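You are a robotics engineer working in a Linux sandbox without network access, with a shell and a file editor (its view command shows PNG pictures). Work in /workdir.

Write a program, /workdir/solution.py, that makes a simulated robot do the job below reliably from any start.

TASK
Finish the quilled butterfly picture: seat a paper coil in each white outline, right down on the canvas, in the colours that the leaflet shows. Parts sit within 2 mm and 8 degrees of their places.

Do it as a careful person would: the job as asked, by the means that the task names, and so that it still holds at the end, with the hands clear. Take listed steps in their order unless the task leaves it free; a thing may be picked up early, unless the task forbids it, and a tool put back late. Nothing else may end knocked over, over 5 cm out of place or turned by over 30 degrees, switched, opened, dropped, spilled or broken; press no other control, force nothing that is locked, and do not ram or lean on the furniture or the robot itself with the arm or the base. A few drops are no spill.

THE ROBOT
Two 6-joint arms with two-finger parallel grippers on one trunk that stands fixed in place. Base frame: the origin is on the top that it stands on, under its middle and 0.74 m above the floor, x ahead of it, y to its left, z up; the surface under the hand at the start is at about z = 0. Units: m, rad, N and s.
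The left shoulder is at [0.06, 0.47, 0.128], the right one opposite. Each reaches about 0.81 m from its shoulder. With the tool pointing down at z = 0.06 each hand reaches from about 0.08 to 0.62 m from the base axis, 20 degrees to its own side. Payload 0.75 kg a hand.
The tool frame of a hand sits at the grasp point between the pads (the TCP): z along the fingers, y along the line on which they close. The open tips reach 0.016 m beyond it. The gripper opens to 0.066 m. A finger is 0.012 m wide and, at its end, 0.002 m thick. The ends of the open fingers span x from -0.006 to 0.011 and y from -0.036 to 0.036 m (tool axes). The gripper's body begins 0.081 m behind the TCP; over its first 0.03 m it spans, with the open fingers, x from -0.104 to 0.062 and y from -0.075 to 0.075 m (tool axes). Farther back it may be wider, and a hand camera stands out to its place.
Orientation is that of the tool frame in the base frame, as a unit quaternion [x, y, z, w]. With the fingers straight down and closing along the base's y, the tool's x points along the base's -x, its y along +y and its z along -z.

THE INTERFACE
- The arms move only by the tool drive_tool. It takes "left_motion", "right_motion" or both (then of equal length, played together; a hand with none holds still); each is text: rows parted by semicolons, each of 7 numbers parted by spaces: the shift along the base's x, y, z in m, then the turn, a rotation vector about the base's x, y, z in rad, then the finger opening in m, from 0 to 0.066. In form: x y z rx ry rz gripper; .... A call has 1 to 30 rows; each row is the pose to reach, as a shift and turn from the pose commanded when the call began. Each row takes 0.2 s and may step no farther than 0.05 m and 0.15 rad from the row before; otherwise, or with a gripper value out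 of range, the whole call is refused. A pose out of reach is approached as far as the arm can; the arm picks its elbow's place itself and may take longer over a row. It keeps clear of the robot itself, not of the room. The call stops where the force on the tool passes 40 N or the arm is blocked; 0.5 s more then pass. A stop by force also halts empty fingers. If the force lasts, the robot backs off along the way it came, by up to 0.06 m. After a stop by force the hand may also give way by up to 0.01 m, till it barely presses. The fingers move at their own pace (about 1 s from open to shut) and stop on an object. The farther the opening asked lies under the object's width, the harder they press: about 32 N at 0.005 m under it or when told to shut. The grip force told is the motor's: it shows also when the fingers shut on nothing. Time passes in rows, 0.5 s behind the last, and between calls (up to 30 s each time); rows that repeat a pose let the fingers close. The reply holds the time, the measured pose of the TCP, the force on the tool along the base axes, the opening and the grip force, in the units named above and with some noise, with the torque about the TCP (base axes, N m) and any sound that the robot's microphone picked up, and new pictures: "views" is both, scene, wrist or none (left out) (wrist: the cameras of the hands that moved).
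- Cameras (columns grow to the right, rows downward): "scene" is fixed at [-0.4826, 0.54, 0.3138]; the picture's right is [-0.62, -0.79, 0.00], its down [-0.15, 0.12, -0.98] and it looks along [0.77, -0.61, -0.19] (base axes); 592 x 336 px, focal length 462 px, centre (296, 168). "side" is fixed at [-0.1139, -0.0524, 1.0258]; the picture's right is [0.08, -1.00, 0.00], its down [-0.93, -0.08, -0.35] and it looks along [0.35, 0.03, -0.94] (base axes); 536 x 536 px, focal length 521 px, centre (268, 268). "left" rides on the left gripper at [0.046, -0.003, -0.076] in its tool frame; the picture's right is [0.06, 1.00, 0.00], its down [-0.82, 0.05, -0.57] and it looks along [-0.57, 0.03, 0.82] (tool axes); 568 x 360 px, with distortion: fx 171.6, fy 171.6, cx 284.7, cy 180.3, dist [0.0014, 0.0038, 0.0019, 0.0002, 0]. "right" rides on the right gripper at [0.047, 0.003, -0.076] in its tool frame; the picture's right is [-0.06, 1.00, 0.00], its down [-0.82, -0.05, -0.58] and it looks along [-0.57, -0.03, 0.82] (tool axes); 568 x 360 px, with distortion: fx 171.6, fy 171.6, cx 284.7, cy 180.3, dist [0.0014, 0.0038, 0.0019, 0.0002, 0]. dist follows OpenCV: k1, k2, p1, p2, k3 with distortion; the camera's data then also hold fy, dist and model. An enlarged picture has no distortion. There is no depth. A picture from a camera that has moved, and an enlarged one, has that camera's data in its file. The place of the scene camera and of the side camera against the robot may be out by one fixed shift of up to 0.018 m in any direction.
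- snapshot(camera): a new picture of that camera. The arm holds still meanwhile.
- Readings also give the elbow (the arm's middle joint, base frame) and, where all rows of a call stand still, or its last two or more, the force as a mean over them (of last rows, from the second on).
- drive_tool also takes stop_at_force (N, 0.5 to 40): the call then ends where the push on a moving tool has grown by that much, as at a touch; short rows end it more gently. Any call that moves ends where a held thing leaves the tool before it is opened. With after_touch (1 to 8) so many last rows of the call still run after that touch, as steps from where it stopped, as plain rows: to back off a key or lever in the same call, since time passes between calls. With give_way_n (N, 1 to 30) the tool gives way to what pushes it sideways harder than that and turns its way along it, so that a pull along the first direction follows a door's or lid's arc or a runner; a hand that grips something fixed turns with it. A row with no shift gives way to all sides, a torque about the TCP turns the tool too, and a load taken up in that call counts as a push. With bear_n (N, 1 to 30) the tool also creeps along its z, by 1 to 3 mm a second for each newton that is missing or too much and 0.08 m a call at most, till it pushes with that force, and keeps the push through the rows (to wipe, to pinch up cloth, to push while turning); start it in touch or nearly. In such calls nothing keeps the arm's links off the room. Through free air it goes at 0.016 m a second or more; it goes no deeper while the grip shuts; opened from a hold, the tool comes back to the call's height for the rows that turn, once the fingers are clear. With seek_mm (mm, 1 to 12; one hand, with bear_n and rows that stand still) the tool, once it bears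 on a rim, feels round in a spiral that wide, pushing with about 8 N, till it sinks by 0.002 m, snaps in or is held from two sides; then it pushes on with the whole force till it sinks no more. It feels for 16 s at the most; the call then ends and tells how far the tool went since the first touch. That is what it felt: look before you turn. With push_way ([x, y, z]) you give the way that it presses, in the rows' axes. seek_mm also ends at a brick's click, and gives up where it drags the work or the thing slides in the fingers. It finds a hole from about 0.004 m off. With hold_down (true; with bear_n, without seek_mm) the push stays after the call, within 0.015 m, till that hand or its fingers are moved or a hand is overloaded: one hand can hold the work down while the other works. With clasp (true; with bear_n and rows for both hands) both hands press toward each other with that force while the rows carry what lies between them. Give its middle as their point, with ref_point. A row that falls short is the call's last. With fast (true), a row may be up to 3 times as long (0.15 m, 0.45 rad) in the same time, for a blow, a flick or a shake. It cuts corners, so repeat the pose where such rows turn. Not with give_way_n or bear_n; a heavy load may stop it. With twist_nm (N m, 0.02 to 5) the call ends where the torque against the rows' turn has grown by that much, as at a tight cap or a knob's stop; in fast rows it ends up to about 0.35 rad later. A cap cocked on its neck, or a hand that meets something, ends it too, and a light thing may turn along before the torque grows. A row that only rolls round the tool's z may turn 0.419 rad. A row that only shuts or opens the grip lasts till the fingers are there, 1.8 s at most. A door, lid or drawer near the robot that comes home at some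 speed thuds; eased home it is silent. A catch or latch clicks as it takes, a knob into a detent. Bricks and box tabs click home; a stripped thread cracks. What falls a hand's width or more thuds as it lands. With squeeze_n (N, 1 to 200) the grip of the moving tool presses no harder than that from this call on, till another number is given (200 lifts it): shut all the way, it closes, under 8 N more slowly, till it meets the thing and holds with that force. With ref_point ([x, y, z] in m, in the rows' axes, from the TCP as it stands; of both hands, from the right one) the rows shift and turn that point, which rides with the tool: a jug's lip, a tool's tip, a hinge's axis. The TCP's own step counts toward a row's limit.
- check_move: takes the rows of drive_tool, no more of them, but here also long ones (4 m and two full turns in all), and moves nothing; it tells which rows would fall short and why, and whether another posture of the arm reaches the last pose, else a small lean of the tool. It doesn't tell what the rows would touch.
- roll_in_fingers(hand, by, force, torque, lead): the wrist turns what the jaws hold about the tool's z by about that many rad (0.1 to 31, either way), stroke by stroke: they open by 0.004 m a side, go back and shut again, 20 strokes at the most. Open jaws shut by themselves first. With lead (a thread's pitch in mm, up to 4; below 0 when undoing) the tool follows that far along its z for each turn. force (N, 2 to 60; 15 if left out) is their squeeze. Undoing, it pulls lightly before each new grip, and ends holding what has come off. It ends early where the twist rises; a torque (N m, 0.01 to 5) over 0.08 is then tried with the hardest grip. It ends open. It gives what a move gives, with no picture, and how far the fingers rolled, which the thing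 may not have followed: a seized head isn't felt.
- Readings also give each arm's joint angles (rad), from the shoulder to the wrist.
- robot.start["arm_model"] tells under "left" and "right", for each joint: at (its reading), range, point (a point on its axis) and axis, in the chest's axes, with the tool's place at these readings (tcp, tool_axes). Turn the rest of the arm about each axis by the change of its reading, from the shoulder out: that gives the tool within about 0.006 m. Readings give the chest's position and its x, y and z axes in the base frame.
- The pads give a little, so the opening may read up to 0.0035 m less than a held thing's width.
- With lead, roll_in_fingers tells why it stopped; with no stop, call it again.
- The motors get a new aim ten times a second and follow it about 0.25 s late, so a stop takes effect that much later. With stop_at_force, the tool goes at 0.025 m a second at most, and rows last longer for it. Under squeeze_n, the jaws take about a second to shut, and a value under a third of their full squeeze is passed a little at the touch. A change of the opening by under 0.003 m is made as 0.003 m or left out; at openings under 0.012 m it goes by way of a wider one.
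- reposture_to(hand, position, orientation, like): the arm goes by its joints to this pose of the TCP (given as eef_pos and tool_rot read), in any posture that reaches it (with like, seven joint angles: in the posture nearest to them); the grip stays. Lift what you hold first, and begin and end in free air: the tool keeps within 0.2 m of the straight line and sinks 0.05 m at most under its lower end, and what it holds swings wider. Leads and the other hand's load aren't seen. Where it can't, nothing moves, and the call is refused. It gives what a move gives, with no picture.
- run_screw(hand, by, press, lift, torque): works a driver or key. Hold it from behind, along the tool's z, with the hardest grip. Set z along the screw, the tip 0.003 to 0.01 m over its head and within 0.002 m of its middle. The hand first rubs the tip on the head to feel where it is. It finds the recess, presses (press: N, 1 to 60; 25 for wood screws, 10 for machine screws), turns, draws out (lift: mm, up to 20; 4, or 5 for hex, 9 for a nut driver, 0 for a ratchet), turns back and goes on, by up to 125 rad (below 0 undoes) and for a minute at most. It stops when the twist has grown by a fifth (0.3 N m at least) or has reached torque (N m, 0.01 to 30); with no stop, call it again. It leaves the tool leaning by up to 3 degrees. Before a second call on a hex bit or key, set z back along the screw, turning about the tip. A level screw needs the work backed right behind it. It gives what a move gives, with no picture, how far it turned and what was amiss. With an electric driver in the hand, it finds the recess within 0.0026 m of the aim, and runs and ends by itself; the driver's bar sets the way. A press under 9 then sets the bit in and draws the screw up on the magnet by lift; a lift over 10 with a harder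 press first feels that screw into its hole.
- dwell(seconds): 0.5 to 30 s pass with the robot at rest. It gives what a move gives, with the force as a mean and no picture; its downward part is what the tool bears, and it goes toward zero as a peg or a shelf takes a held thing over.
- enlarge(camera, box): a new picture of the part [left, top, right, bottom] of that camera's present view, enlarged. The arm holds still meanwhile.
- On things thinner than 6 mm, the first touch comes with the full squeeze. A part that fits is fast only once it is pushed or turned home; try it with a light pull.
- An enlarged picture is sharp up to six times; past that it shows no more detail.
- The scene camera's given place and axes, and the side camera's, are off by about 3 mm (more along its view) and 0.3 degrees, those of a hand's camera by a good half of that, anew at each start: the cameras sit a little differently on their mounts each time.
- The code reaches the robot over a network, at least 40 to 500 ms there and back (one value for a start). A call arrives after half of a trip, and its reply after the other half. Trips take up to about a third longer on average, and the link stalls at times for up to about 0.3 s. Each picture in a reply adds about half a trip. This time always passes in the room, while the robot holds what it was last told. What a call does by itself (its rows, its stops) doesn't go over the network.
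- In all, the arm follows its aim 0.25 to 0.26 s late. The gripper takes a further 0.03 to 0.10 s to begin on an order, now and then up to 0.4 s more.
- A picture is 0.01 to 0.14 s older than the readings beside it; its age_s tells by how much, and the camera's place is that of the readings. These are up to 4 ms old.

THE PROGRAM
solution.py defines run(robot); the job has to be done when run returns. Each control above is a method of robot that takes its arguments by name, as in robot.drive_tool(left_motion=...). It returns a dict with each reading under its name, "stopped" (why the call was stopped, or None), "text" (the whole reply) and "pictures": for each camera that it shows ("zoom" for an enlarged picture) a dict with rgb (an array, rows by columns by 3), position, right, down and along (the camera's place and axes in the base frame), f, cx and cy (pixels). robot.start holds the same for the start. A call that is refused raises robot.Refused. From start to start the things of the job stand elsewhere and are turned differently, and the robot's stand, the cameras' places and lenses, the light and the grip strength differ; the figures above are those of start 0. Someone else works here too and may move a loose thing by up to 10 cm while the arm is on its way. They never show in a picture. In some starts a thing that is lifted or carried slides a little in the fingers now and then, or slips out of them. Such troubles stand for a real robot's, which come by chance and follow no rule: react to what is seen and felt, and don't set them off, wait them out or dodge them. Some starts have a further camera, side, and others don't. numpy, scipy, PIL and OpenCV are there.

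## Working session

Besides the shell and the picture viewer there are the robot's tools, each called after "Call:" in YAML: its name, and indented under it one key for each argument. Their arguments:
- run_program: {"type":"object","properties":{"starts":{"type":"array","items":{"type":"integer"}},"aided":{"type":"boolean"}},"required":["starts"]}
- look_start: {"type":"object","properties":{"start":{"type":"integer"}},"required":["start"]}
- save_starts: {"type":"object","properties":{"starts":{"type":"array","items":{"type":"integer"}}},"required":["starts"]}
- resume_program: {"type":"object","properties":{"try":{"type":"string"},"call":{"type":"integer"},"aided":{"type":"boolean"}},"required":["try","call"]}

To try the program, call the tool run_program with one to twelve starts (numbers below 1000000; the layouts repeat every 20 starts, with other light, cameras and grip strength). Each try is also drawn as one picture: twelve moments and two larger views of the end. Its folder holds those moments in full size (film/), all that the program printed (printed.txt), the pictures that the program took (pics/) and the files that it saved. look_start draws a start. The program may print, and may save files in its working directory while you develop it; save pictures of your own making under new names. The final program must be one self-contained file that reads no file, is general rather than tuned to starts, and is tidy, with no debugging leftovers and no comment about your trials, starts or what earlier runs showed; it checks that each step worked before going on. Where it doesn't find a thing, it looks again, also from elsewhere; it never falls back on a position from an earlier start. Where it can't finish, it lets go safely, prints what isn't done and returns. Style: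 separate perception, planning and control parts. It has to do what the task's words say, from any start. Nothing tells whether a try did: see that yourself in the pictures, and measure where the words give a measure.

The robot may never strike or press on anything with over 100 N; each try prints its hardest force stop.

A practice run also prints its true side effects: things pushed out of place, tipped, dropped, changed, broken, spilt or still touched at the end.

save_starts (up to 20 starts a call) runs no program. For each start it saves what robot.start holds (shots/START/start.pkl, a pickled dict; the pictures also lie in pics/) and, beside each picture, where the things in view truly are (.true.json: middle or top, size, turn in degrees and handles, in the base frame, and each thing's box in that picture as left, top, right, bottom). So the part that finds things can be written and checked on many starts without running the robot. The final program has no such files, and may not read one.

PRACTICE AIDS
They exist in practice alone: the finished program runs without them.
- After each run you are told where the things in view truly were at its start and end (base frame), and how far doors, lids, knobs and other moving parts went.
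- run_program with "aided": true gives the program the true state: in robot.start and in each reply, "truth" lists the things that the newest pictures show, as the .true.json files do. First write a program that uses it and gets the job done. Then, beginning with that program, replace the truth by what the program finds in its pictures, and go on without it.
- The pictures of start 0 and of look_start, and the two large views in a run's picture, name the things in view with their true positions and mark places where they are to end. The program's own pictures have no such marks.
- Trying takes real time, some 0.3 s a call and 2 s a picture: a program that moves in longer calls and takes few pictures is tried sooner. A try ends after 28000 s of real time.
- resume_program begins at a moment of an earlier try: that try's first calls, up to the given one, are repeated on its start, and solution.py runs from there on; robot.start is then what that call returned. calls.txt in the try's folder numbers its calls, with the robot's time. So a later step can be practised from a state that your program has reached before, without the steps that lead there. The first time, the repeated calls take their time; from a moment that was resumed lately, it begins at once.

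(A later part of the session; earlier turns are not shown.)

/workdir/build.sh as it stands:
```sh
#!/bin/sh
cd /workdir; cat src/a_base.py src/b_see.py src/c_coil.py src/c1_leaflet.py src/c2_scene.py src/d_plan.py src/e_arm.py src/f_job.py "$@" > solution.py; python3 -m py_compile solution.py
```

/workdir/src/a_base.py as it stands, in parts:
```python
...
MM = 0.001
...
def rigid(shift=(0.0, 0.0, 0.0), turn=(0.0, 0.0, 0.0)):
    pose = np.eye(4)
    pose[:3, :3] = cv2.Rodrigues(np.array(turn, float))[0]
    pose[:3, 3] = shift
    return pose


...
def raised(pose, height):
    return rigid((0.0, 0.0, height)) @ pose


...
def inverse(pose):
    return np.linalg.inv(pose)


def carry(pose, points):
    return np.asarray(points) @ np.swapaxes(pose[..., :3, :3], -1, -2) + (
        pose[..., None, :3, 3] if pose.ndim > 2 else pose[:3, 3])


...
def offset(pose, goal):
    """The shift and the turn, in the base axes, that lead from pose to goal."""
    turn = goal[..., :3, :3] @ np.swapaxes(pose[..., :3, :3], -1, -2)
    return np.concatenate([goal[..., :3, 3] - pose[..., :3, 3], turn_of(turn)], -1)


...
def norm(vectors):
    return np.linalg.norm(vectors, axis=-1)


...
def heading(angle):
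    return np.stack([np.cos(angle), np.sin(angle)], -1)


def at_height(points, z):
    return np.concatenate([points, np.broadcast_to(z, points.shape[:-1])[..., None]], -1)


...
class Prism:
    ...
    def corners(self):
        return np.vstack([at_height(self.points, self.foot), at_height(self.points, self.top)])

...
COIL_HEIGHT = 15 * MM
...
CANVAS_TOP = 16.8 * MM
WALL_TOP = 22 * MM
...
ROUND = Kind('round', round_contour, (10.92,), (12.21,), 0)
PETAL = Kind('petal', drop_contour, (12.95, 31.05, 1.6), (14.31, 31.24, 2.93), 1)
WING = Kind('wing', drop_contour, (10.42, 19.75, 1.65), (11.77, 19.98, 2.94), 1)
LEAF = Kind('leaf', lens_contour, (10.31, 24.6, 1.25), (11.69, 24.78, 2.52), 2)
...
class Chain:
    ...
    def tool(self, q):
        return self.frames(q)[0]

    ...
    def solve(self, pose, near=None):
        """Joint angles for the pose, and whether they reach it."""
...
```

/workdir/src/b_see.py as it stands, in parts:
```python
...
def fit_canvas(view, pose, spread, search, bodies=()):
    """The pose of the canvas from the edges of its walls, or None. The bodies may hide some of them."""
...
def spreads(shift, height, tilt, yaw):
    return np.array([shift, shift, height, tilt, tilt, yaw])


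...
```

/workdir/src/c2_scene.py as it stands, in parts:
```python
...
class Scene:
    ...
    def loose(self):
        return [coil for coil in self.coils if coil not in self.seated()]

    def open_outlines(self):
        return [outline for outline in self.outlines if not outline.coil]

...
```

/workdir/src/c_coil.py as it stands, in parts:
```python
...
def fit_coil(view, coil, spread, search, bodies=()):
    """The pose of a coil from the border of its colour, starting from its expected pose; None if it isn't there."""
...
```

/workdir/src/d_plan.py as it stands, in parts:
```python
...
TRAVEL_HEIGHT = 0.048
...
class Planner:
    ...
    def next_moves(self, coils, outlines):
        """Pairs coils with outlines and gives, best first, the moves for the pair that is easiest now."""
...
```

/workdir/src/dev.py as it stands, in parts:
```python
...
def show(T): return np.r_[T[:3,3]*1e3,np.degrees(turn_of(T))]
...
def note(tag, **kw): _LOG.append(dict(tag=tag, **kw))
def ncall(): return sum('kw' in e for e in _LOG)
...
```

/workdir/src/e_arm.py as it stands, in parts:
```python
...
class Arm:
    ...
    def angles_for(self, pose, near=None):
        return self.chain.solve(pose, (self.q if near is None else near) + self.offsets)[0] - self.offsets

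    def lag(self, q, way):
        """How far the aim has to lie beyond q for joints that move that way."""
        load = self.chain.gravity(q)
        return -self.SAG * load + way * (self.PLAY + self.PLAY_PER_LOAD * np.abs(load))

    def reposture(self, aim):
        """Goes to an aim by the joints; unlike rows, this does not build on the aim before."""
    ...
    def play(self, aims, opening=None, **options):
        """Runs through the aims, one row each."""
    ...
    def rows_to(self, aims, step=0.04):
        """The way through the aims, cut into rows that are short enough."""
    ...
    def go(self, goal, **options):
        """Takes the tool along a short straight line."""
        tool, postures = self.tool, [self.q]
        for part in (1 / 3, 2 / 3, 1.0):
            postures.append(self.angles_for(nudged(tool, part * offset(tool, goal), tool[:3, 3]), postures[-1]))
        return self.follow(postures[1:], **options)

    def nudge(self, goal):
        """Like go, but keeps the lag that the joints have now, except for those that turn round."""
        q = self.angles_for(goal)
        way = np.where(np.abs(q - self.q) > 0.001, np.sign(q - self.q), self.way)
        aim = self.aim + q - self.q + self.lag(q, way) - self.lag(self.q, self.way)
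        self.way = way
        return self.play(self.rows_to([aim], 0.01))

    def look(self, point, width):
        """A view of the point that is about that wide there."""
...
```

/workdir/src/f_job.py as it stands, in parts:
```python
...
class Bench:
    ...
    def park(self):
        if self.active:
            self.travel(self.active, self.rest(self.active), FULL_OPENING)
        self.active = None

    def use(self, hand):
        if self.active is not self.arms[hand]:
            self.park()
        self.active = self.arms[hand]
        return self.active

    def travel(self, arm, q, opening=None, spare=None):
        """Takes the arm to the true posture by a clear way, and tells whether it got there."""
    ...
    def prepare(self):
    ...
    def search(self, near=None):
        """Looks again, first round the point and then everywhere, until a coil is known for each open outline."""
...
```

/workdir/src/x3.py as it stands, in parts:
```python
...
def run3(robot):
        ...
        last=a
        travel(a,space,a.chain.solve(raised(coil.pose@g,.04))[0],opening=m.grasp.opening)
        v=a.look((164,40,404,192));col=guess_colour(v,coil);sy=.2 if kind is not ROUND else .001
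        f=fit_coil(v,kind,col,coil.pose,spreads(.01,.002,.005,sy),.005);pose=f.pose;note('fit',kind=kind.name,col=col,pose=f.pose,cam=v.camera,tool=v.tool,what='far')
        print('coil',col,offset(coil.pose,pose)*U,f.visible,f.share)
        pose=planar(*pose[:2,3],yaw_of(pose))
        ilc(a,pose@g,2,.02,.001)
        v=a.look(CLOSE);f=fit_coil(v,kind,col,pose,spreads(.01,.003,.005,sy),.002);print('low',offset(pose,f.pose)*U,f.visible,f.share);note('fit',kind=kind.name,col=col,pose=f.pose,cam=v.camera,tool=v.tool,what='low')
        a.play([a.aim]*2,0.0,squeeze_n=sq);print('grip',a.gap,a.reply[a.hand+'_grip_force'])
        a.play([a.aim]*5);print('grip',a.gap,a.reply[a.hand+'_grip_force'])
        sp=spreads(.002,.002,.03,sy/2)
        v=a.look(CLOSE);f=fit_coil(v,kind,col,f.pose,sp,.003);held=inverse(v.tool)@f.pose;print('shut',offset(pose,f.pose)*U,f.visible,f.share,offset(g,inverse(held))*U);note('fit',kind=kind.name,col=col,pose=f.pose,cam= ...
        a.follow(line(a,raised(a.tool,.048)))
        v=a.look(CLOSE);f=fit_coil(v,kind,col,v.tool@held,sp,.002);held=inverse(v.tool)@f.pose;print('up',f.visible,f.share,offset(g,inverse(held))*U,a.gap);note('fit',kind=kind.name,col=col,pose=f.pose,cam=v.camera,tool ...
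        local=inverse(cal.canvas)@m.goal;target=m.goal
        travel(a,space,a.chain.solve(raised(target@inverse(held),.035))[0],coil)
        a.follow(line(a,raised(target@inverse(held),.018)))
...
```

```bash
cd /workdir && cat > src/g_work.py <<'E'


# ======================================================================================================
# Control: taking a coil and seating it
# ======================================================================================================

SQUEEZE = 20.0
WALL_HEIGHT = WALL_TOP - CANVAS_TOP


class Job(Bench):
    def neighbours(self, coil):
        """The other coils of the same colour, against which the coil's edge cannot be seen."""
        return [other.corners() for other in self.scene.coils if other is not coil and other.colour == coil.colour]

    def measure(self, view, coil, spread, search):
        fit = fit_coil(view, coil, spread, search, self.neighbours(coil))
        note('coil', kind=coil.kind.name, colour=coil.colour, before=coil.pose, pose=fit and fit.pose, tool=view.tool, spread=spread, search=search, bodies=self.neighbours(coil))
        if fit:
            coil.pose = fit.pose
        return fit is not None

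    def canvas_in(self, view, canvas, spread):
        """The pose of the canvas as this view shows it; the given one if the view doesn't."""
        tops = [carry(coil.pose, at_height(np.tile(coil.kind.body.points, (2, 1)), np.repeat(
            (max(WALL_TOP + 3 * MM - coil.pose[2, 3], 0.0), COIL_HEIGHT), len(coil.kind.body.points)))) for coil in self.scene.coils]
        fit = fit_canvas(view, canvas, spread, 2 * MM, tops)
        note('canvas', before=canvas, pose=fit and fit.pose, bodies=tops)
        if fit: print('   canvas', fit.visible, round(fit.share, 2), offset(canvas @ inverse(fit.pose) @ rigid(fit.pivot), rigid(fit.pivot)) * U)
        else: print('   NO CANVAS')
        return fit.pose if fit else canvas

    def approach(self, arm, move):
        """Brings the open hand over the coil, and tells whether the coil is still there."""
        coil, grasp = move.coil, move.grasp
        q = arm.chain.solve(coil.pose @ grasp.grip)[0]
        if not self.travel(arm, arm.chain.solve(raised(coil.pose @ grasp.grip, 0.04), q)[0], grasp.opening):
            return False
        view = arm.look(coil.middle, 0.16)
        before = coil.pose
        found = self.measure(view, coil, spreads(6 * MM, 1 * MM, 0.005, 0.15), 6 * MM)
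        print('   approach', found, offset(before, coil.pose) * U)
        return found

    def take(self, arm, move):
        coil, grasp = move.coil, move.grasp
        goal = coil.pose @ grasp.grip
        arm.go(raised(goal, 0.016))
        print('   stage', offset(arm.tool, raised(goal, 0.016)) * U)
        if norm(offset(arm.tool, goal)[:2]) > 3 * MM:
            arm.nudge(raised(goal, 0.012))
        for _ in range(3):
            arm.nudge(goal)
            error = offset(arm.tool, goal)
            print('   down', error * U)
            if abs(error[2]) < 1 * MM and norm(error[:2]) < 1.5 * MM:
                break
        arm.play([arm.aim] * 2, 0.0, squeeze_n=SQUEEZE)
        print('   grip', arm.gap, arm.reply[arm.hand + '_grip_force'])
        view = arm.look(coil.middle, 0.1)
        before = coil.pose
        found = self.measure(view, coil, spreads(3 * MM, 0.7 * MM, 0.02, 0.1), 3 * MM)
        print('   shut', found, offset(before, coil.pose) * U)
        return inverse(view.tool) @ coil.pose

    def check_load(self, arm, coil, held, search):
        coil.pose = before = arm.tool @ held
        view = arm.look(coil.middle, 0.12)
        found = self.measure(view, coil, spreads(2 * MM, 0.7 * MM, 0.02, 0.05), search)
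        print('   load', found, offset(before, coil.pose) * U, arm.gap)
        return view, inverse(view.tool) @ coil.pose
E
cat > src/x11.py <<'E'


def hover(b, arm, move, held, canvas, height, shift=(0, 0, 0)):
    local = inverse(b.calibration.canvas) @ move.goal
    return rigid(shift) @ raised(canvas @ local @ inverse(held), height)
def run(robot):
    b=Job(robot);b.prepare();sc=b.scene;b.search();pl=Planner(sc,b.space)
    rng=np.random.default_rng(1)
    for step,kind in enumerate((ROUND,PETAL,WING,LEAF)):
        todo=[o for o in sc.open_outlines() if o.kind is kind]
        for _ in range(3):
            m=next(pl.next_moves(sc.loose(),todo));arm=b.use(m.hand);coil=m.coil
            print('=====',ncall(),m.hand,kind.name,coil.colour,m.cost,m.outline and sc.outlines.index(m.outline),show(m.grasp.grip))
            if b.approach(arm,m): break
            sc.coils.remove(coil);b.search(coil.middle)
        held=b.take(arm,m)
        arm.go(raised(arm.tool,TRAVEL_HEIGHT))
        canvas=b.calibration.canvas;local=inverse(canvas)@m.goal
        b.travel(arm,arm.chain.solve(hover(b,arm,m,held,canvas,TRAVEL_HEIGHT-CANVAS_TOP))[0],None,coil)
        view,held=b.check_load(arm,coil,held,3*MM);canvas=b.canvas_in(view,canvas,spreads(1*MM,1*MM,.004,.004))
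        offs=[2,3,0] if step else [2,3,3,0]
        for off in offs:
            sh=np.r_[off*MM*heading(rng.uniform(0,6.28)),0]
            print(' -- offset',ncall(),sh*1e3)
            arm.go(hover(b,arm,m,held,canvas,WALL_HEIGHT+.010,sh))
            view,held=b.check_load(arm,coil,held,2*MM);canvas=b.canvas_in(view,canvas,spreads(1*MM,1*MM,.004,.004))
            def err(t): print('   ',t,offset(canvas@local,arm.tool@held)*U,arm.reply[arm.hand+'_force'])
            err('hover')
            arm.nudge(hover(b,arm,m,held,canvas,WALL_HEIGHT+.005,sh));err('n1')
            arm.nudge(hover(b,arm,m,held,canvas,WALL_HEIGHT+.001,sh));err('n2')
            if off:
                t0=arm.reply['time']
                arm.play([arm.aim]*2,bear_n=6,seek_mm=4,push_way=[0,0,-1]);err('seek %.1f'%(arm.reply['time']-t0));print([l for l in arm.reply['text'].split('\n') if 'seek' in l or 'felt' in l or 'sank' in l or 'touch' in l],arm.reply['stopped'])
                if step==0 and off==2: print(arm.reply['text'])
            else:
                arm.nudge(hover(b,arm,m,held,canvas,-.002,sh));err('n3')
            view,held=b.check_load(arm,coil,held,3*MM);canvas=b.canvas_in(view,canvas,spreads(1*MM,1*MM,.004,.004));err('seen')
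            if off:
                arm.aim=arm.q;arm.play(arm.rows_to([arm.angles_for(raised(arm.tool,.035))]));arm.reposture(arm.q+arm.lag(arm.q,0))
                view,held=b.check_load(arm,coil,held,3*MM)
        arm.play([arm.aim]*2,kind.width+.008)
        arm.go(raised(arm.tool,.04))
        view=arm.look(coil.middle,.14);canvas=b.canvas_in(view,canvas,spreads(1*MM,1*MM,.004,.004));b.measure(view,coil,spreads(2*MM,3*MM,.1,.1),3*MM);print('   final',offset(canvas@local,coil.pose)*U)
        if m.outline: m.outline.coil=coil
    b.park()
E
sed -i 's#src/f_job.py "#src/f_job.py src/g_work.py "#' build.sh && ./build.sh src/x11.py src/dev.py && echo ok
```

```text
ok
```

Call:
run_program:
  starts: [8,11]

```text
start 8: the program ran to its end; ended at 349 s after 210 calls; force stops 0; side effects: none; picture: runs/023_start8/film.png
truly, at the start (base frame, m): round coil middle [0.366, 0.119, 0.008], turned 112.0 degrees; petal coil middle [0.541, 0.17, 0.008], turned 34.0 degrees; petal coil middle [0.302, 0.112, 0.008], turned 60.0 degrees; petal coil middle [0.211, -0.257, 0.008], turned -8.0 degrees; petal coil middle [0.294, 0.186, 0.008], turned 133.0 degrees; petal coil middle [0.342, -0.519, 0.008], turned 39.0 degrees; petal coil middle [0.521, 0.064, 0.008], turned -91.0 degrees; leaf coil middle [0.497, -0.195, 0.008], turned 2.0 degrees; leaf coil middle [0.49, -0.303, 0.008], turned 141.0 degrees; wing coil middle [0.393, -0.332, 0.008], turned 114.0 degrees; wing coil middle [0.28, -0.334, 0.008], turned -20.0 degrees; outlined canvas middle [0.33, -0.08, 0.011], turned -90.0 degrees; leaflet middle [0.67, -0.102, 0.133], turned -93.0 degrees
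truly, at the end (base frame, m): round coil middle [0.351, -0.039, 0.025], turned 61.0 degrees; petal coil middle [0.541, 0.17, 0.008], turned 34.0 degrees; petal coil middle [0.302, 0.112, 0.008], turned 60.0 degrees; petal coil middle [0.211, -0.257, 0.008], turned -8.0 degrees; petal coil middle [0.294, 0.186, 0.008], turned 133.0 degrees; petal coil middle [0.373, -0.075, 0.025], turned -60.0 degrees; petal coil middle [0.521, 0.064, 0.008], turned -91.0 degrees; leaf coil middle [0.255, -0.136, 0.025], turned -55.0 degrees; leaf coil middle [0.49, -0.303, 0.008], turned 141.0 degrees; wing coil middle [0.382, -0.137, 0.025], turned 39.0 degrees; wing coil middle [0.28, -0.334, 0.008], turned -20.0 degrees; outlined canvas middle [0.33, -0.081, 0.011], turned -90.0 degrees
32 -0.01  0.01 -3.26]
   stage [-0.02 -1.34 -0.65 -0.24  0.22 -0.24]
   down [-1.91  1.56 -1.61  0.22 -0.01  0.35]
   down [ 2.64 -0.87  2.45  0.11 -0.47  0.  ]
   down [-3.16 -1.2  -3.23 -0.22  0.68  0.  ]
   grip 0.0196 19.2
   shut True [ 1.72  0.46  0.58 -0.03  0.26  0.11]
   load True [-3.22 -1.81  0.58  0.3   0.3  -0.25] 0.0196
   canvas 50 1.0 [ 0.74  1.64 -0.59 -0.02  0.06  0.05]
 -- offset 181 [ 0.04 -2.    0.  ]
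   load False [0. 0. 0. 0. 0. 0.] 0.0196
   NO CANVAS
    hover [ 1.52  0.66 17.6   0.14 -0.2   0.14] [-0.1, 0.3, 3.2]
    n1 [ 1.02 -2.68 10.22 -0.16 -0.04 -0.13] [-0.3, 0.2, 3.6]
    n2 [-0.44 -1.9   5.71  0.17  0.31 -0.13] [-0.4, 0.7, 3.3]
CUT stopped in row 2 (right hand): it sank and bears again, or is held from two sides; the commanded pose is now the measured one []
    seek 15.6 [ 6.67  1.1  -2.36  0.79  0.25  0.13] [-0.8, -1.0, 1.6]
['the right tool went since the first touch: [0.0071, 0.0025, -0.0072]', 'stopped in row 2 (right hand): it sank and bears again, or is held from two sides; the commanded pose is now the measured one'] stopped in row 2 (right hand): it sank and bears again, or is held from two sides; the commanded pose is now the measured one
   load False [0. 0. 0. 0. 0. 0.] 0.0196
   NO CANVAS
    seen [ 9.63  2.66 -2.04  0.85  0.27  0.16] [-0.8, -1.0, 1.6]
   load False [0. 0. 0. 0. 0. 0.] 0.0196
 -- offset 190 [-2.92 -0.71  0.  ]
   load False [0. 0. 0. 0. 0. 0.] 0.0196
   NO CANVAS
    hover [-0.59  0.71 14.34 -0.31  0.45  0.11] [5.5, 8.7, -1.5]
    n1 [-2.84 -0.55 10.03  0.22 -0.    0.11] [4.0, 8.4, -2.2]
    n2 [-2.03 -0.56  8.23  0.29 -0.58  0.11] [1.3, 1.2, 3.8]
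    seek 10.0 [ 1.96 -7.86  1.65  0.35 -0.74 -0.42] [7.3, 8.6, 10.0]
['the right tool went since the first touch: [0.0042, -0.0086, -0.0006]'] None
   load False [0. 0. 0. 0. 0. 0.] 0.0196
   NO CANVAS
    seen [ 4.93 -6.39  1.76  0.29 -0.72 -0.4 ] [7.3, 8.6, 10.0]
   load False [0. 0. 0. 0. 0. 0.] 0.0196
 -- offset 199 [-0.  0.  0.]
   load False [0. 0. 0. 0. 0. 0.] 0.0196
   NO CANVAS
    hover [ 4.06  0.59 15.15 -0.02  0.28 -0.08] [-2.1, -4.0, 0.8]
    n1 [-0.56 -0.78  8.64 -0.2  -0.06 -0.25] [1.4, 2.2, 2.2]
    n2 [-0.62  0.06  7.36 -0.11 -0.1   0.26] [-1.1, -0.3, 3.0]
    n3 [-0.45  1.09 -0.12  0.42  0.13 -0.09] [-0.1, 0.9, 4.1]
   load False [0. 0. 0. 0. 0. 0.] 0.0196
   NO CANVAS
    seen [ 2.29  2.48 -0.04  0.51  0.18 -0.09] [-0.1, 0.9, 4.1]
   canvas 58 0.97 [-0.67 -1.7  -0.42 -0.08  0.05 -0.02]
   final [ 0.23  2.8   0.26  0.5   0.07 -0.07]

start 11: the program ran to its end; ended at 389 s after 212 calls; force stops 0; side effects: none; picture: runs/023_start11/film.png
truly, at the start (base frame, m): round coil middle [0.088, 0.223, 0.008], turned 60.0 degrees; petal coil middle [0.312, 0.272, 0.008], turned 178.0 degrees; petal coil middle [0.231, 0.281, 0.008], turned -147.0 degrees; petal coil middle [-0.018, -0.164, 0.008], turned 13.0 degrees; petal coil middle [0.028, 0.195, 0.008], turned -92.0 degrees; petal coil middle [0.125, -0.292, 0.008], turned -19.0 degrees; petal coil middle [0.296, 0.215, 0.008], turned 70.0 degrees; leaf coil middle [0.357, -0.158, 0.008], turned 173.0 degrees; leaf coil middle [0.293, -0.249, 0.008], turned 155.0 degrees; wing coil middle [0.178, -0.211, 0.008], turned 4.0 degrees; wing coil middle [0.227, -0.439, 0.008], turned 123.0 degrees; leaflet middle [0.506, -0.089, 0.133], turned -92.0 degrees; outlined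 canvas middle [0.18, -0.03, 0.011], turned -90.0 degrees; dye tub middle [0.61, 0.27, 0.027], turned -105.0 degrees; ribbon reel middle [0.6, -0.39, 0.011], turned -90.0 degrees
truly, at the end (base frame, m): round coil middle [0.202, 0.011, 0.025], turned -28.0 degrees; petal coil middle [0.18, 0.047, 0.025], turned 120.0 degrees; petal coil middle [0.231, 0.281, 0.008], turned -147.0 degrees; petal coil middle [-0.018, -0.164, 0.008], turned 13.0 degrees; petal coil middle [0.028, 0.195, 0.008], turned -92.0 degrees; petal coil middle [0.125, -0.292, 0.008], turned -19.0 degrees; petal coil middle [0.296, 0.215, 0.008], turned 70.0 degrees; leaf coil middle [0.127, -0.078, 0.025], turned -56.0 degrees; leaf coil middle [0.293, -0.249, 0.008], turned 155.0 degrees; wing coil middle [0.232, -0.087, 0.025], turned 40.0 degrees; wing coil middle [0.227, -0.439, 0.008], turned 123.0 degrees; varnish tub middle [0.58, -0.49, 0.04], turned -90.0 degrees; ribbon reel middle [0.525, -0.59, 0.011], turned -90.0 degrees; quilling class sign middle [0.58, 0.42, 0.036], turned -74.0 degrees; dye tub middle [0.535, 0.605, 0.027], turned -60.0 degrees; ribbon reel middle [0.6, -0.39, 0.011], turned -90.0 degrees
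.   -162.81   -0.  ]
   approach True [ 1.51  1.78 -1.23 -0.   -0.04 -1.62]
   stage [-0.54  0.16 -0.93 -0.26  0.16  0.08]
   down [ 1.07 -0.39 -0.7   0.04 -0.09  0.24]
   grip 0.0198 17.1
   shut True [ 0.31  0.72 -0.59 -0.07 -0.33 -0.18]
   load True [-0.93 -0.31  0.22  0.03  0.02 -0.08] 0.0198
   NO CANVAS
 -- offset 184 [ 0.04 -2.    0.  ]
   load True [-1.15  0.25 -0.78  0.5   0.35 -0.18] 0.0198
   NO CANVAS
    hover [ 0.02 -1.76 17.39  0.56  0.14  0.05] [-0.6, 2.2, 4.3]
    n1 [ 0.81 -2.97  9.37 -0.15  0.19 -0.41] [1.2, 0.3, 2.3]
    n2 [-0.14 -1.34  6.98  0.22 -0.19 -0.07] [0.1, 1.8, 3.1]
    seek 17.6 [-0.12  2.06 -2.32  0.19 -0.34 -1.43] [3.5, 3.4, 4.0]
['the right tool went since the first touch: [-0.0007, 0.0025, -0.0031]'] None
   load True [-0.94 -0.3   1.33 -0.58 -0.28  1.83] 0.0198
   NO CANVAS
    seen [ 0.36  1.41 -0.68 -0.56 -0.58  0.49] [3.5, 3.4, 4.0]
   load True [-1.12  0.63 -0.67  0.57  0.47 -0.18] 0.0198
 -- offset 193 [-2.92 -0.71  0.  ]
   load True [-0.9   0.18 -0.29  0.45  0.38 -0.02] 0.0198
   NO CANVAS
    hover [-2.63 -1.27 13.98  0.05  0.64 -0.05] [2.5, 5.3, 0.6]
    n1 [-2.22  0.56 11.96  0.44 -0.28 -0.04] [2.0, 1.6, 3.7]
    n2 [-4.23 -0.82  6.18  0.04  0.06  0.45] [0.5, 1.5, 3.3]
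CUT stopped in row 2 (right hand): it sank and bears again, or is held from two sides; the commanded pose is now the measured one []
    seek 17.5 [ 2.49 -0.45 -1.05  0.53  0.59 -1.18] [-0.2, -1.0, 1.1]
['the right tool went since the first touch: [0.0066, -0.0008, -0.0063]', 'stopped in row 2 (right hand): it sank and bears again, or is held from two sides; the commanded pose is now the measured one'] stopped in row 2 (right hand): it sank and bears again, or is held from two sides; the commanded pose is now the measured one
   load True [-1.07 -0.29  1.24 -0.46 -0.27  1.51] 0.0198
   NO CANVAS
    seen [ 2.53 -0.72  0.47 -0.04  0.39  0.32] [-0.2, -1.0, 1.1]
   load True [-1.12  0.19 -0.73  0.62  0.46  0.46] 0.0198
 -- offset 202 [-0.  0.  0.]
   load True [-0.89  0.1  -0.65  0.59  0.43  0.16] 0.0198
   NO CANVAS
    hover [ 0.62 -0.14 15.44  0.42  0.32  0.45] [1.6, 2.1, 3.7]
    n1 [ 0.59  0.15 10.04  0.17  0.24 -0.06] [1.2, 1.0, 4.2]
    n2 [-0.43  0.74  6.53  0.17 -0.19 -0.05] [1.1, 1.5, 3.3]
    n3 [ 0.48 -0.61  0.37  0.12  0.13  0.09] [0.9, 0.7, 7.2]
   load True [-1.09  0.4  -0.34  0.33  0.29 -0.75] 0.02
   NO CANVAS
    seen [ 0.48 -0.5   0.43  0.31  0.48 -0.57] [0.9, 0.7, 7.2]
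   NO CANVAS
   final [-1.15 -0.11  1.12  0.95  1.95 -1.17]
```

```bash
cd /workdir && cat runs/023_start8/printed.txt | cut -c1-200 | head -230
```

```text
===== 48 left round yellow 0.11912979327650187 0 [ -0.14   0.    24.87   0.   171.41   0.  ]
   approach True [ 0.14  2.22  0.82 -0.08  0.01 -0.  ]
   stage [-0.49 -0.   -0.52  0.14  0.1  -0.04]
   down [-0.65  0.03 -0.12 -0.01  0.13 -0.13]
   grip 0.0203 18.9
   shut True [ 0.66  0.66 -0.09 -0.02 -0.06 -0.  ]
   load True [-0.34 -0.79  0.53 -0.11  0.09 -0.  ] 0.0203
   canvas 160 1.0 [-0.39 -0.32  0.21  0.1   0.04 -0.01]
 -- offset 57 [-1.99 -0.15  0.  ]
   load True [-0.37 -0.19 -0.19 -0.09  0.09 -0.  ] 0.0203
   canvas 149 0.99 [ 0.34  0.27 -0.06 -0.08 -0.   -0.04]
    hover [-1.4   1.47 16.94 -0.48  0.02  0.41] [1.8, -1.9, 3.6]
    n1 [-2.2  -0.05 11.16  0.2  -0.29 -0.36] [-6.8, 13.6, -1.5]
    n2 [-3.21 -1.53  5.67 -0.16  0.37 -0.13] [-0.5, 2.2, 4.5]
CUT stopped in row 2 (left hand): it sank and bears again, or is held from two sides; the commanded pose is now the measured one []
    seek 7.5 [ 0.68 -1.04 -0.02 -0.34  0.32  0.36] [5.0, -10.0, 6.2]
['the left tool went since the first touch: [0.0036, 0.0008, -0.0058]', 'stopped in row 2 (left hand): it sank and bears again, or is held from two sides; the commanded pose is now the measured one'] 
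time: 99.5
left_eef_pos: [0.3547, -0.0394, 0.0373]
left_tool_rot: [0.398, 0.914, -0.007, 0.075]
left_force: [5.0, -10.0, 6.2]
left_mean force: [-0.62, 0.81, 8.53]
left_ft_torque: [0.2, 0.22, 0.05]
left_finger_gap: 0.0203
left_grip_force: 19.6
left_joint angles: [1.073, 0.86, 0.0, 0.857, -0.084, 1.299, 0.269]
left_elbow: [0.1869, 0.2361, 0.279]
right_eef_pos: [0.288, -0.4167, 0.209]
right_tool_rot: [0.013, 1.0, 0.0, 0.013]
right_force: [-1.3, -0.3, -0.8]
right_mean force: [2.96, 0.96, 0.16]
right_ft_torque: [-0.05, 0.01, 0.0]
right_finger_gap: 0.0659
right_grip_force: 0.1
right_joint angles: [0.236, -0.428, 0.0, 2.056, -0.007, 1.491, 0.262]
right_elbow: [-0.0079, -0.486, 0.4259]
left joints allow a turn about the tool's z of: [3.316, -2.793]
the left tool went since the first touch: [0.0036, 0.0008, -0.0058]
chest position: [-0.0001, 0.0002, 0.1279]
chest axes: [[1.0, 0.0, 0.0001], [0.0, 1.0, 0.0], [-0.0001, 0.0, 1.0]]
stopped in row 2 (left hand): it sank and bears again, or is held from two sides; the commanded pose is now the measured one
   load True [ 1.5  -1.21 -1.06  0.05 -0.07 -0.  ] 0.0203
   canvas 122 1.0 [ 0.54 -0.74  0.02 -0.08 -0.03 -0.  ]
    seen [ 1.53 -1.05 -1.18 -0.25  0.34  0.45] [5.0, -10.0, 6.2]
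   load True [-1.15  0.39  1.3   0.02  0.3   0.  ] 0.0203
 -- offset 66 [ 2.85 -0.93  0.  ]
   load True [-0.13 -0.41  0.41 -0.1   0.17  0.  ] 0.0203
   canvas 152 0.99 [-0.58  0.2  -0.05  0.06  0.04  0.07]
    hover [ 2.63 -0.17 15.71  0.07  0.38 -0.31] [6.7, -12.4, 2.3]
    n1 [ 2.83 -0.73  7.57 -0.12 -0.01  0.27] [-1.9, 5.0, 1.6]
    n2 [ 3.92 -3.25  8.48 -0.47 -0.24  0.21] [-6.9, 14.1, -1.3]
    seek 17.8 [ 0.92 -7.65  4.88 -1.55 -1.34 -1.4 ] [-2.1, 5.1, 8.7]
['the left tool went since the first touch: [-0.0052, -0.001, -0.0004]'] None
   load True [-0.08  0.11  1.01  0.19  0.13  0.  ] 0.0203
   canvas 135 0.99 [-0.37  0.44 -0.01 -0.05 -0.    0.03]
    seen [ 0.86 -7.45  5.84 -1.42 -1.17 -1.49] [-2.1, 5.1, 8.7]
   load True [ 0.28 -0.6   0.11  0.02  0.01  0.  ] 0.0203
 -- offset 75 [1.85 2.36 0.  ]
   load True [ 0.25 -0.34 -0.06 -0.01  0.08  0.  ] 0.0203
   canvas 154 1.0 [-0.3  -0.14 -0.01  0.11 -0.02  0.03]
    hover [ 2.73  2.43 16.09 -0.06  0.11 -0.14] [7.8, -15.3, 0.3]
    n1 [ 1.71  2.85  5.94  0.26 -0.02  0.05] [-7.6, 15.2, 1.4]
    n2 [ 1.09  0.79  7.89 -0.2   0.05 -0.09] [6.6, -13.4, -0.9]
    seek 18.4 [-0.71  1.6   1.72 -3.32 -2.38  0.29] [1.0, 7.4, 9.6]
['the left tool went since the first touch: [-0.0023, 0.0026, 0.0002]'] None
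   load False [0. 0. 0. 0. 0. 0.] 0.0203
   canvas 109 1.0 [ 0.21  0.81 -0.11 -0.15 -0.02 -0.11]
    seen [-1.    1.58  1.68 -3.17 -2.32  0.41] [1.0, 7.4, 9.6]
   load True [ 1.6  -2.23 -0.62 -0.35 -0.1  -0.  ] 0.0203
 -- offset 84 [ 0. -0.  0.]
   load True [ 0.3  -0.78  0.09 -0.18  0.   -0.  ] 0.0203
   canvas 153 0.99 [ 0.25 -0.21  0.34  0.04  0.   -0.13]
    hover [-1.27 -0.05 16.21 -0.57  0.02  0.14] [-7.8, 13.8, -1.1]
    n1 [-0.24 -0.11 10.07  0.14  0.22  0.06] [-7.9, 14.0, -0.3]
    n2 [ 1.65  0.69  5.54  0.13 -0.18 -0.29] [7.9, -15.3, 0.7]
    n3 [ 1.83 -1.56  3.5  -0.54 -0.25 -0.04] [2.9, -2.7, 11.4]
   load True [ 0.27 -0.34  0.66  0.04  0.05 -0.  ] 0.0203
   canvas 136 1.0 [ 0.21 -0.16 -0.1   0.   -0.03  0.02]
    seen [ 1.45 -0.99  4.   -0.51 -0.15 -0.16] [2.9, -2.7, 11.4]
   canvas 229 1.0 [-0.7   0.28 -0.03  0.12  0.08 -0.01]
   final [  1.62  -1.9    3.66 -12.27 -11.    -0.09]
===== 94 right petal pink 0.0 1 [  1.   0.  24.   0. 180.   0.]
   approach True [-1.36  0.77  0.38  0.04 -0.02 -1.53]
   stage [-2.52 -1.53  2.54 -0.32  0.78 -0.14]
   down [-0.5   1.17  0.83 -0.09  0.12  0.5 ]
   grip 0.0241 18.9
   shut True [ 1.02 -1.56 -0.74 -0.04 -0.1  -1.66]
   load True [-3.07 -0.95  0.02 -0.03  0.21 -0.13] 0.0241
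   canvas 72 0.97 [-0.98  0.47 -0.22 -0.05 -0.01 -0.13]
 -- offset 106 [-0.76  1.85  0.  ]
   load True [-2.75 -1.37  0.28 -0.3   0.11 -0.23] 0.0241
   canvas 49 1.0 [ 0.37  0.21 -0.24 -0.02 -0.01 -0.03]
    hover [ 2.29  2.04 17.31 -0.5  -0.36 -0.52] [1.3, 1.0, 3.4]
    n1 [-1.19  2.36  9.77 -0.16 -0.03 -0.01] [7.1, 9.1, -0.8]
    n2 [-1.69  1.3   5.03  0.1  -0.05  0.24] [0.1, 2.1, 5.3]
CUT stopped in row 2 (right hand): it sank and bears again, or is held from two sides; the commanded pose is now the measured one []
    seek 8.6 [ 2.79 -1.08 -0.3   1.19 -0.69 -0.03] [3.6, 4.4, 4.3]
['the right tool went since the first touch: [0.0043, -0.003, -0.0052]', 'stopped in row 2 (right hand): it sank and bears again, or is held from two sides; the commanded pose is now the measured one'
   load True [-3.52  0.3   1.17  0.39  0.12  1.33] 0.0241
   NO CANVAS
    seen [ 2.32  0.74  0.69  1.65 -0.54  1.29] [3.6, 4.4, 4.3]
   load True [-2.67 -2.78  0.49  0.52  1.41 -0.86] 0.0241
 -- offset 115 [-2.66  1.39  0.  ]
   load True [-2.44 -1.34 -0.09  0.29  0.8   0.3 ] 0.0241
   canvas 65 1.0 [-0.4  -1.34 -0.04 -0.01 -0.06  0.09]
    hover [-2.26  3.09 18.36  0.64  1.08 -0.03] [3.2, 2.3, 1.1]
    n1 [-3.72  1.17  7.46 -0.08 -0.27  0.44] [1.8, 1.9, 3.9]
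    n2 [-2.4   1.07  7.22  0.24  0.22 -0.22] [-6.6, -8.7, 0.3]
CUT stopped in row 2 (right hand): it sank and bears again, or is held from two sides; the commanded pose is now the measured one []
    seek 10.6 [ 2.19  0.79  0.79  0.68 -0.87 -1.04] [0.5, -0.4, 1.6]
['the right tool went since the first touch: [0.0021, -0.0024, -0.0047]', 'stopped in row 2 (right hand): it sank and bears again, or is held from two sides; the commanded pose is now the measured one
   load True [-2.74 -0.59  0.55 -0.07 -0.73  0.85] 0.0241
   canvas 42 0.98 [ 0.02 -0.02  0.35 -0.01  0.01 -0.02]
    seen [ 2.35  1.48  0.74  0.72 -1.6  -0.15] [0.5, -0.4, 1.6]
   load True [-2.87 -1.68  0.03 -0.14  0.22 -0.51] 0.0241
 -- offset 124 [ 0. -0.  0.]
   load True [-2.88 -1.48  0.16 -0.02  0.2   0.  ] 0.0241
   canvas 53 0.98 [-0.09 -0.02 -0.05  0.01 -0.02  0.02]
    hover [-0.4   0.96 15.57  0.19  0.19  0.22] [4.1, 5.6, 1.4]
    n1 [ 0.97 -0.09 12.68  0.17 -0.07 -0.04] [1.4, 1.4, 3.6]
    n2 [ 0.28 -0.45  5.54 -0.21 -0.25 -0.06] [0.8, 1.1, 4.0]
    n3 [ 0.54  0.26  4.48  0.26 -0.14  0.05] [0.8, 2.4, 18.7]
   load True [-2.89 -1.43  0.51 -0.42 -0.11 -0.1 ] 0.0243
   canvas 42 1.0 [-0.05 -0.02 -0.22 -0.02 -0.01  0.  ]
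    seen [ 0.66  0.18  5.2  -0.09 -0.19 -0.05] [0.8, 2.4, 18.7]
   canvas 92 0.99 [ 0.06 -0.02  0.14 -0.08 -0.06 -0.02]
   final [ 0.03 -0.28  1.16 -3.87  0.52 -0.81]
===== 133 right wing orange 0.0 7 [  -1.    0.   24. -180.    0.    0.]
   approach True [ 0.62 -0.78  0.57 -0.04  0.06 -2.35]
   stage [ 0.16 -1.48 -1.61  0.03  0.05 -0.16]
   down [-0.15  0.53 -0.76  0.04  0.05  0.01]
   grip 0.0196 18.0
   shut True [-1.58 -0.94 -0.46 -0.25  0.49  2.44]
   load True [-1.32  0.71  0.48 -0.26 -0.06 -0.25] 0.0196
   canvas 79 1.0 [-1.22 -0.39  0.02  0.01 -0.03  0.02]
 -- offset 142 [-1.68  1.08  0.  ]
   load True [-1.    0.38 -0.08 -0.35 -0.2   0.36] 0.0196
   canvas 55 1.0 [ 0.17 -0.07 -0.15  0.   -0.01  0.01]
    hover [-1.27  1.11 16.91 -0.1  -0.51  0.45] [0.7, 1.0, 3.0]
    n1 [-2.46  0.47  9.79 -0.31  0.15 -0.06] [1.3, 1.4, 2.7]
    n2 [-1.53  1.85  7.32  0.38 -0.12 -0.02] [0.3, 0.9, 3.1]
    seek 9.2 [-8.85 10.42  4.79  0.44 -0.47 -0.17] [-7.7, -9.1, 10.0]
['the right tool went since the first touch: [-0.0082, 0.0083, -0.0004]'] None
   load True [-1.79  0.53  1.1  -0.28  0.35 -0.47] 0.0196
   canvas 73 1.0 [ 1.31  1.11  0.41  0.09 -0.01  0.12]
    seen [-10.68   9.34   4.97   0.1   -0.16  -0.82] [-7.7, -9.1, 10.0]
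   load True [-0.96  0.53  0.07 -0.29 -0.01 -0.49] 0.0196
 -- offset 151 [-2.86 -0.91  0.  ]
   load True [-1.02  0.41 -0.11 -0.44 -0.14  0.49] 0.0196
   NO CANVAS
    hover [-2.9  -1.15 13.71 -0.57 -0.09  0.28] [8.6, 9.3, -1.1]
    n1 [-3.28 -0.39 10.76  0.05 -0.13  0.13] [1.4, 1.6, 2.9]
    n2 [-2.1  -0.34  8.46  0.16 -0.09  0.13] [0.5, 0.9, 3.4]
CUT stopped in row 2 (right hand): it sank and bears again, or is held from two sides; the commanded pose is now the measured one []
    seek 10.0 [ 1.55 -0.17  0.33  0.07  0.24 -0.23] [4.9, 4.8, 7.0]
['the right tool went since the first touch: [0.0017, 0.001, -0.0032]', 'stopped in row 2 (right hand): it sank and bears again, or is held from two sides; the commanded pose is now the measured one']
   load True [-1.22  0.41  0.81 -0.54  0.1   0.13] 0.0196
   NO CANVAS
    seen [ 1.33 -0.41  0.93 -0.42  0.31 -0.18] [4.9, 4.8, 7.0]
   load True [-1.33  0.52  0.26 -0.27 -0.   -0.65] 0.0196
 -- offset 160 [0. 0. 0.]
   load True [-1.51  0.4   0.37 -0.25  0.21  0.36] 0.0196
   canvas 50 1.0 [-0.86 -0.43 -0.27  0.03  0.01 -0.18]
    hover [ 0.05  0.08 13.93 -0.51  0.71  0.35] [7.4, 8.1, -1.5]
    n1 [-0.89  0.19 11.18  0.12 -0.18  0.36] [8.3, 8.6, -1.4]
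    n2 [ 0.11 -0.46  6.8   0.   -0.21 -0.15] [-0.6, -0.4, 3.0]
    n3 [ 1.4   0.5   4.28  0.18 -0.39 -0.16] [-1.5, -1.1, 10.8]
   load True [-1.04  0.07  0.55 -0.45  0.09 -0.19] 0.0196
   NO CANVAS
    seen [ 1.36  0.19  4.59 -0.29 -0.33 -0.37] [-1.5, -1.1, 10.8]
   canvas 49 1.0 [ 0.78  0.69  0.13 -0.02 -0.02  0.09]
   final [-0.33 -0.36  1.92 -2.79 -0.37 -0.49]
===== 169 right leaf green 0.0 9 [  -1.    0.   24. -180.    0.    0.]
   approach True [ 0.31 -0.42 -1.32 -0.01  0.01 -3.26]
   stage [-0.02 -1.34 -0.65 -0.24  0.22 -0.24]
   down [-1.91  1.56 -1.61  0.22 -0.01  0.35]
   down [ 2.64 -0.87  2.45  0.11 -0.47  0.  ]
   down [-3.16 -1.2  -3.23 -0.22  0.68  0.  ]
   grip 0.0196 19.2
   shut True [ 1.72  0.46  0.58 -0.03  0.26  0.11]
   load True [-3.22 -1.81  0.58  0.3   0.3  -0.25] 0.0196
   canvas 50 1.0 [ 0.74  1.64 -0.59 -0.02  0.06  0.05]
 -- offset 181 [ 0.04 -2.    0.  ]
   load False [0. 0. 0. 0. 0. 0.] 0.0196
   NO CANVAS
    hover [ 1.52  0.66 17.6   0.14 -0.2   0.14] [-0.1, 0.3, 3.2]
    n1 [ 1.02 -2.68 10.22 -0.16 -0.04 -0.13] [-0.3, 0.2, 3.6]
    n2 [-0.44 -1.9   5.71  0.17  0.31 -0.13] [-0.4, 0.7, 3.3]
CUT stopped in row 2 (right hand): it sank and bears again, or is held from two sides; the commanded pose is now the measured one []
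    seek 15.6 [ 6.67  1.1  -2.36  0.79  0.25  0.13] [-0.8, -1.0, 1.6]
['the right tool went since the first touch: [0.0071, 0.0025, -0.0072]', 'stopped in row 2 (right hand): it sank and bears again, or is held from two sides; the commanded pose is now the measured one'
   load False [0. 0. 0. 0. 0. 0.] 0.0196
   NO CANVAS
    seen [ 9.63  2.66 -2.04  0.85  0.27  0.16] [-0.8, -1.0, 1.6]
   load False [0. 0. 0. 0. 0. 0.] 0.0196
 -- offset 190 [-2.92 -0.71  0.  ]
   load False [0. 0. 0. 0. 0. 0.] 0.0196
   NO CANVAS
    hover [-0.59  0.71 14.34 -0.31  0.45  0.11] [5.5, 8.7, -1.5]
    n1 [-2.84 -0.55 10.03  0.22 -0.    0.11] [4.0, 8.4, -2.2]
    n2 [-2.03 -0.56  8.23  0.29 -0.58  0.11] [1.3, 1.2, 3.8]
    seek 10.0 [ 1.96 -7.86  1.65  0.35 -0.74 -0.42] [7.3, 8.6, 10.0]
['the right tool went since the first touch: [0.0042, -0.0086, -0.0006]'] None
   load False [0. 0. 0. 0. 0. 0.] 0.0196
   NO CANVAS
    seen [ 4.93 -6.39  1.76  0.29 -0.72 -0.4 ] [7.3, 8.6, 10.0]
   load False [0. 0. 0. 0. 0. 0.] 0.0196
 -- offset 199 [-0.  0.  0.]
   load False [0. 0. 0. 0. 0. 0.] 0.0196
   NO CANVAS
    hover [ 4.06  0.59 15.15 -0.02  0.28 -0.08] [-2.1, -4.0, 0.8]
    n1 [-0.56 -0.78  8.64 -0.2  -0.06 -0.25] [1.4, 2.2, 2.2]
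    n2 [-0.62  0.06  7.36 -0.11 -0.1   0.26] [-1.1, -0.3, 3.0]
    n3 [-0.45  1.09 -0.12  0.42  0.13 -0.09] [-0.1, 0.9, 4.1]
   load False [0. 0. 0. 0. 0. 0.] 0.0196
   NO CANVAS
    seen [ 2.29  2.48 -0.04  0.51  0.18 -0.09] [-0.1, 0.9, 4.1]
   canvas 58 0.97 [-0.67 -1.7  -0.42 -0.08  0.05 -0.02]
   final [ 0.23  2.8   0.26  0.5   0.07 -0.07]
```

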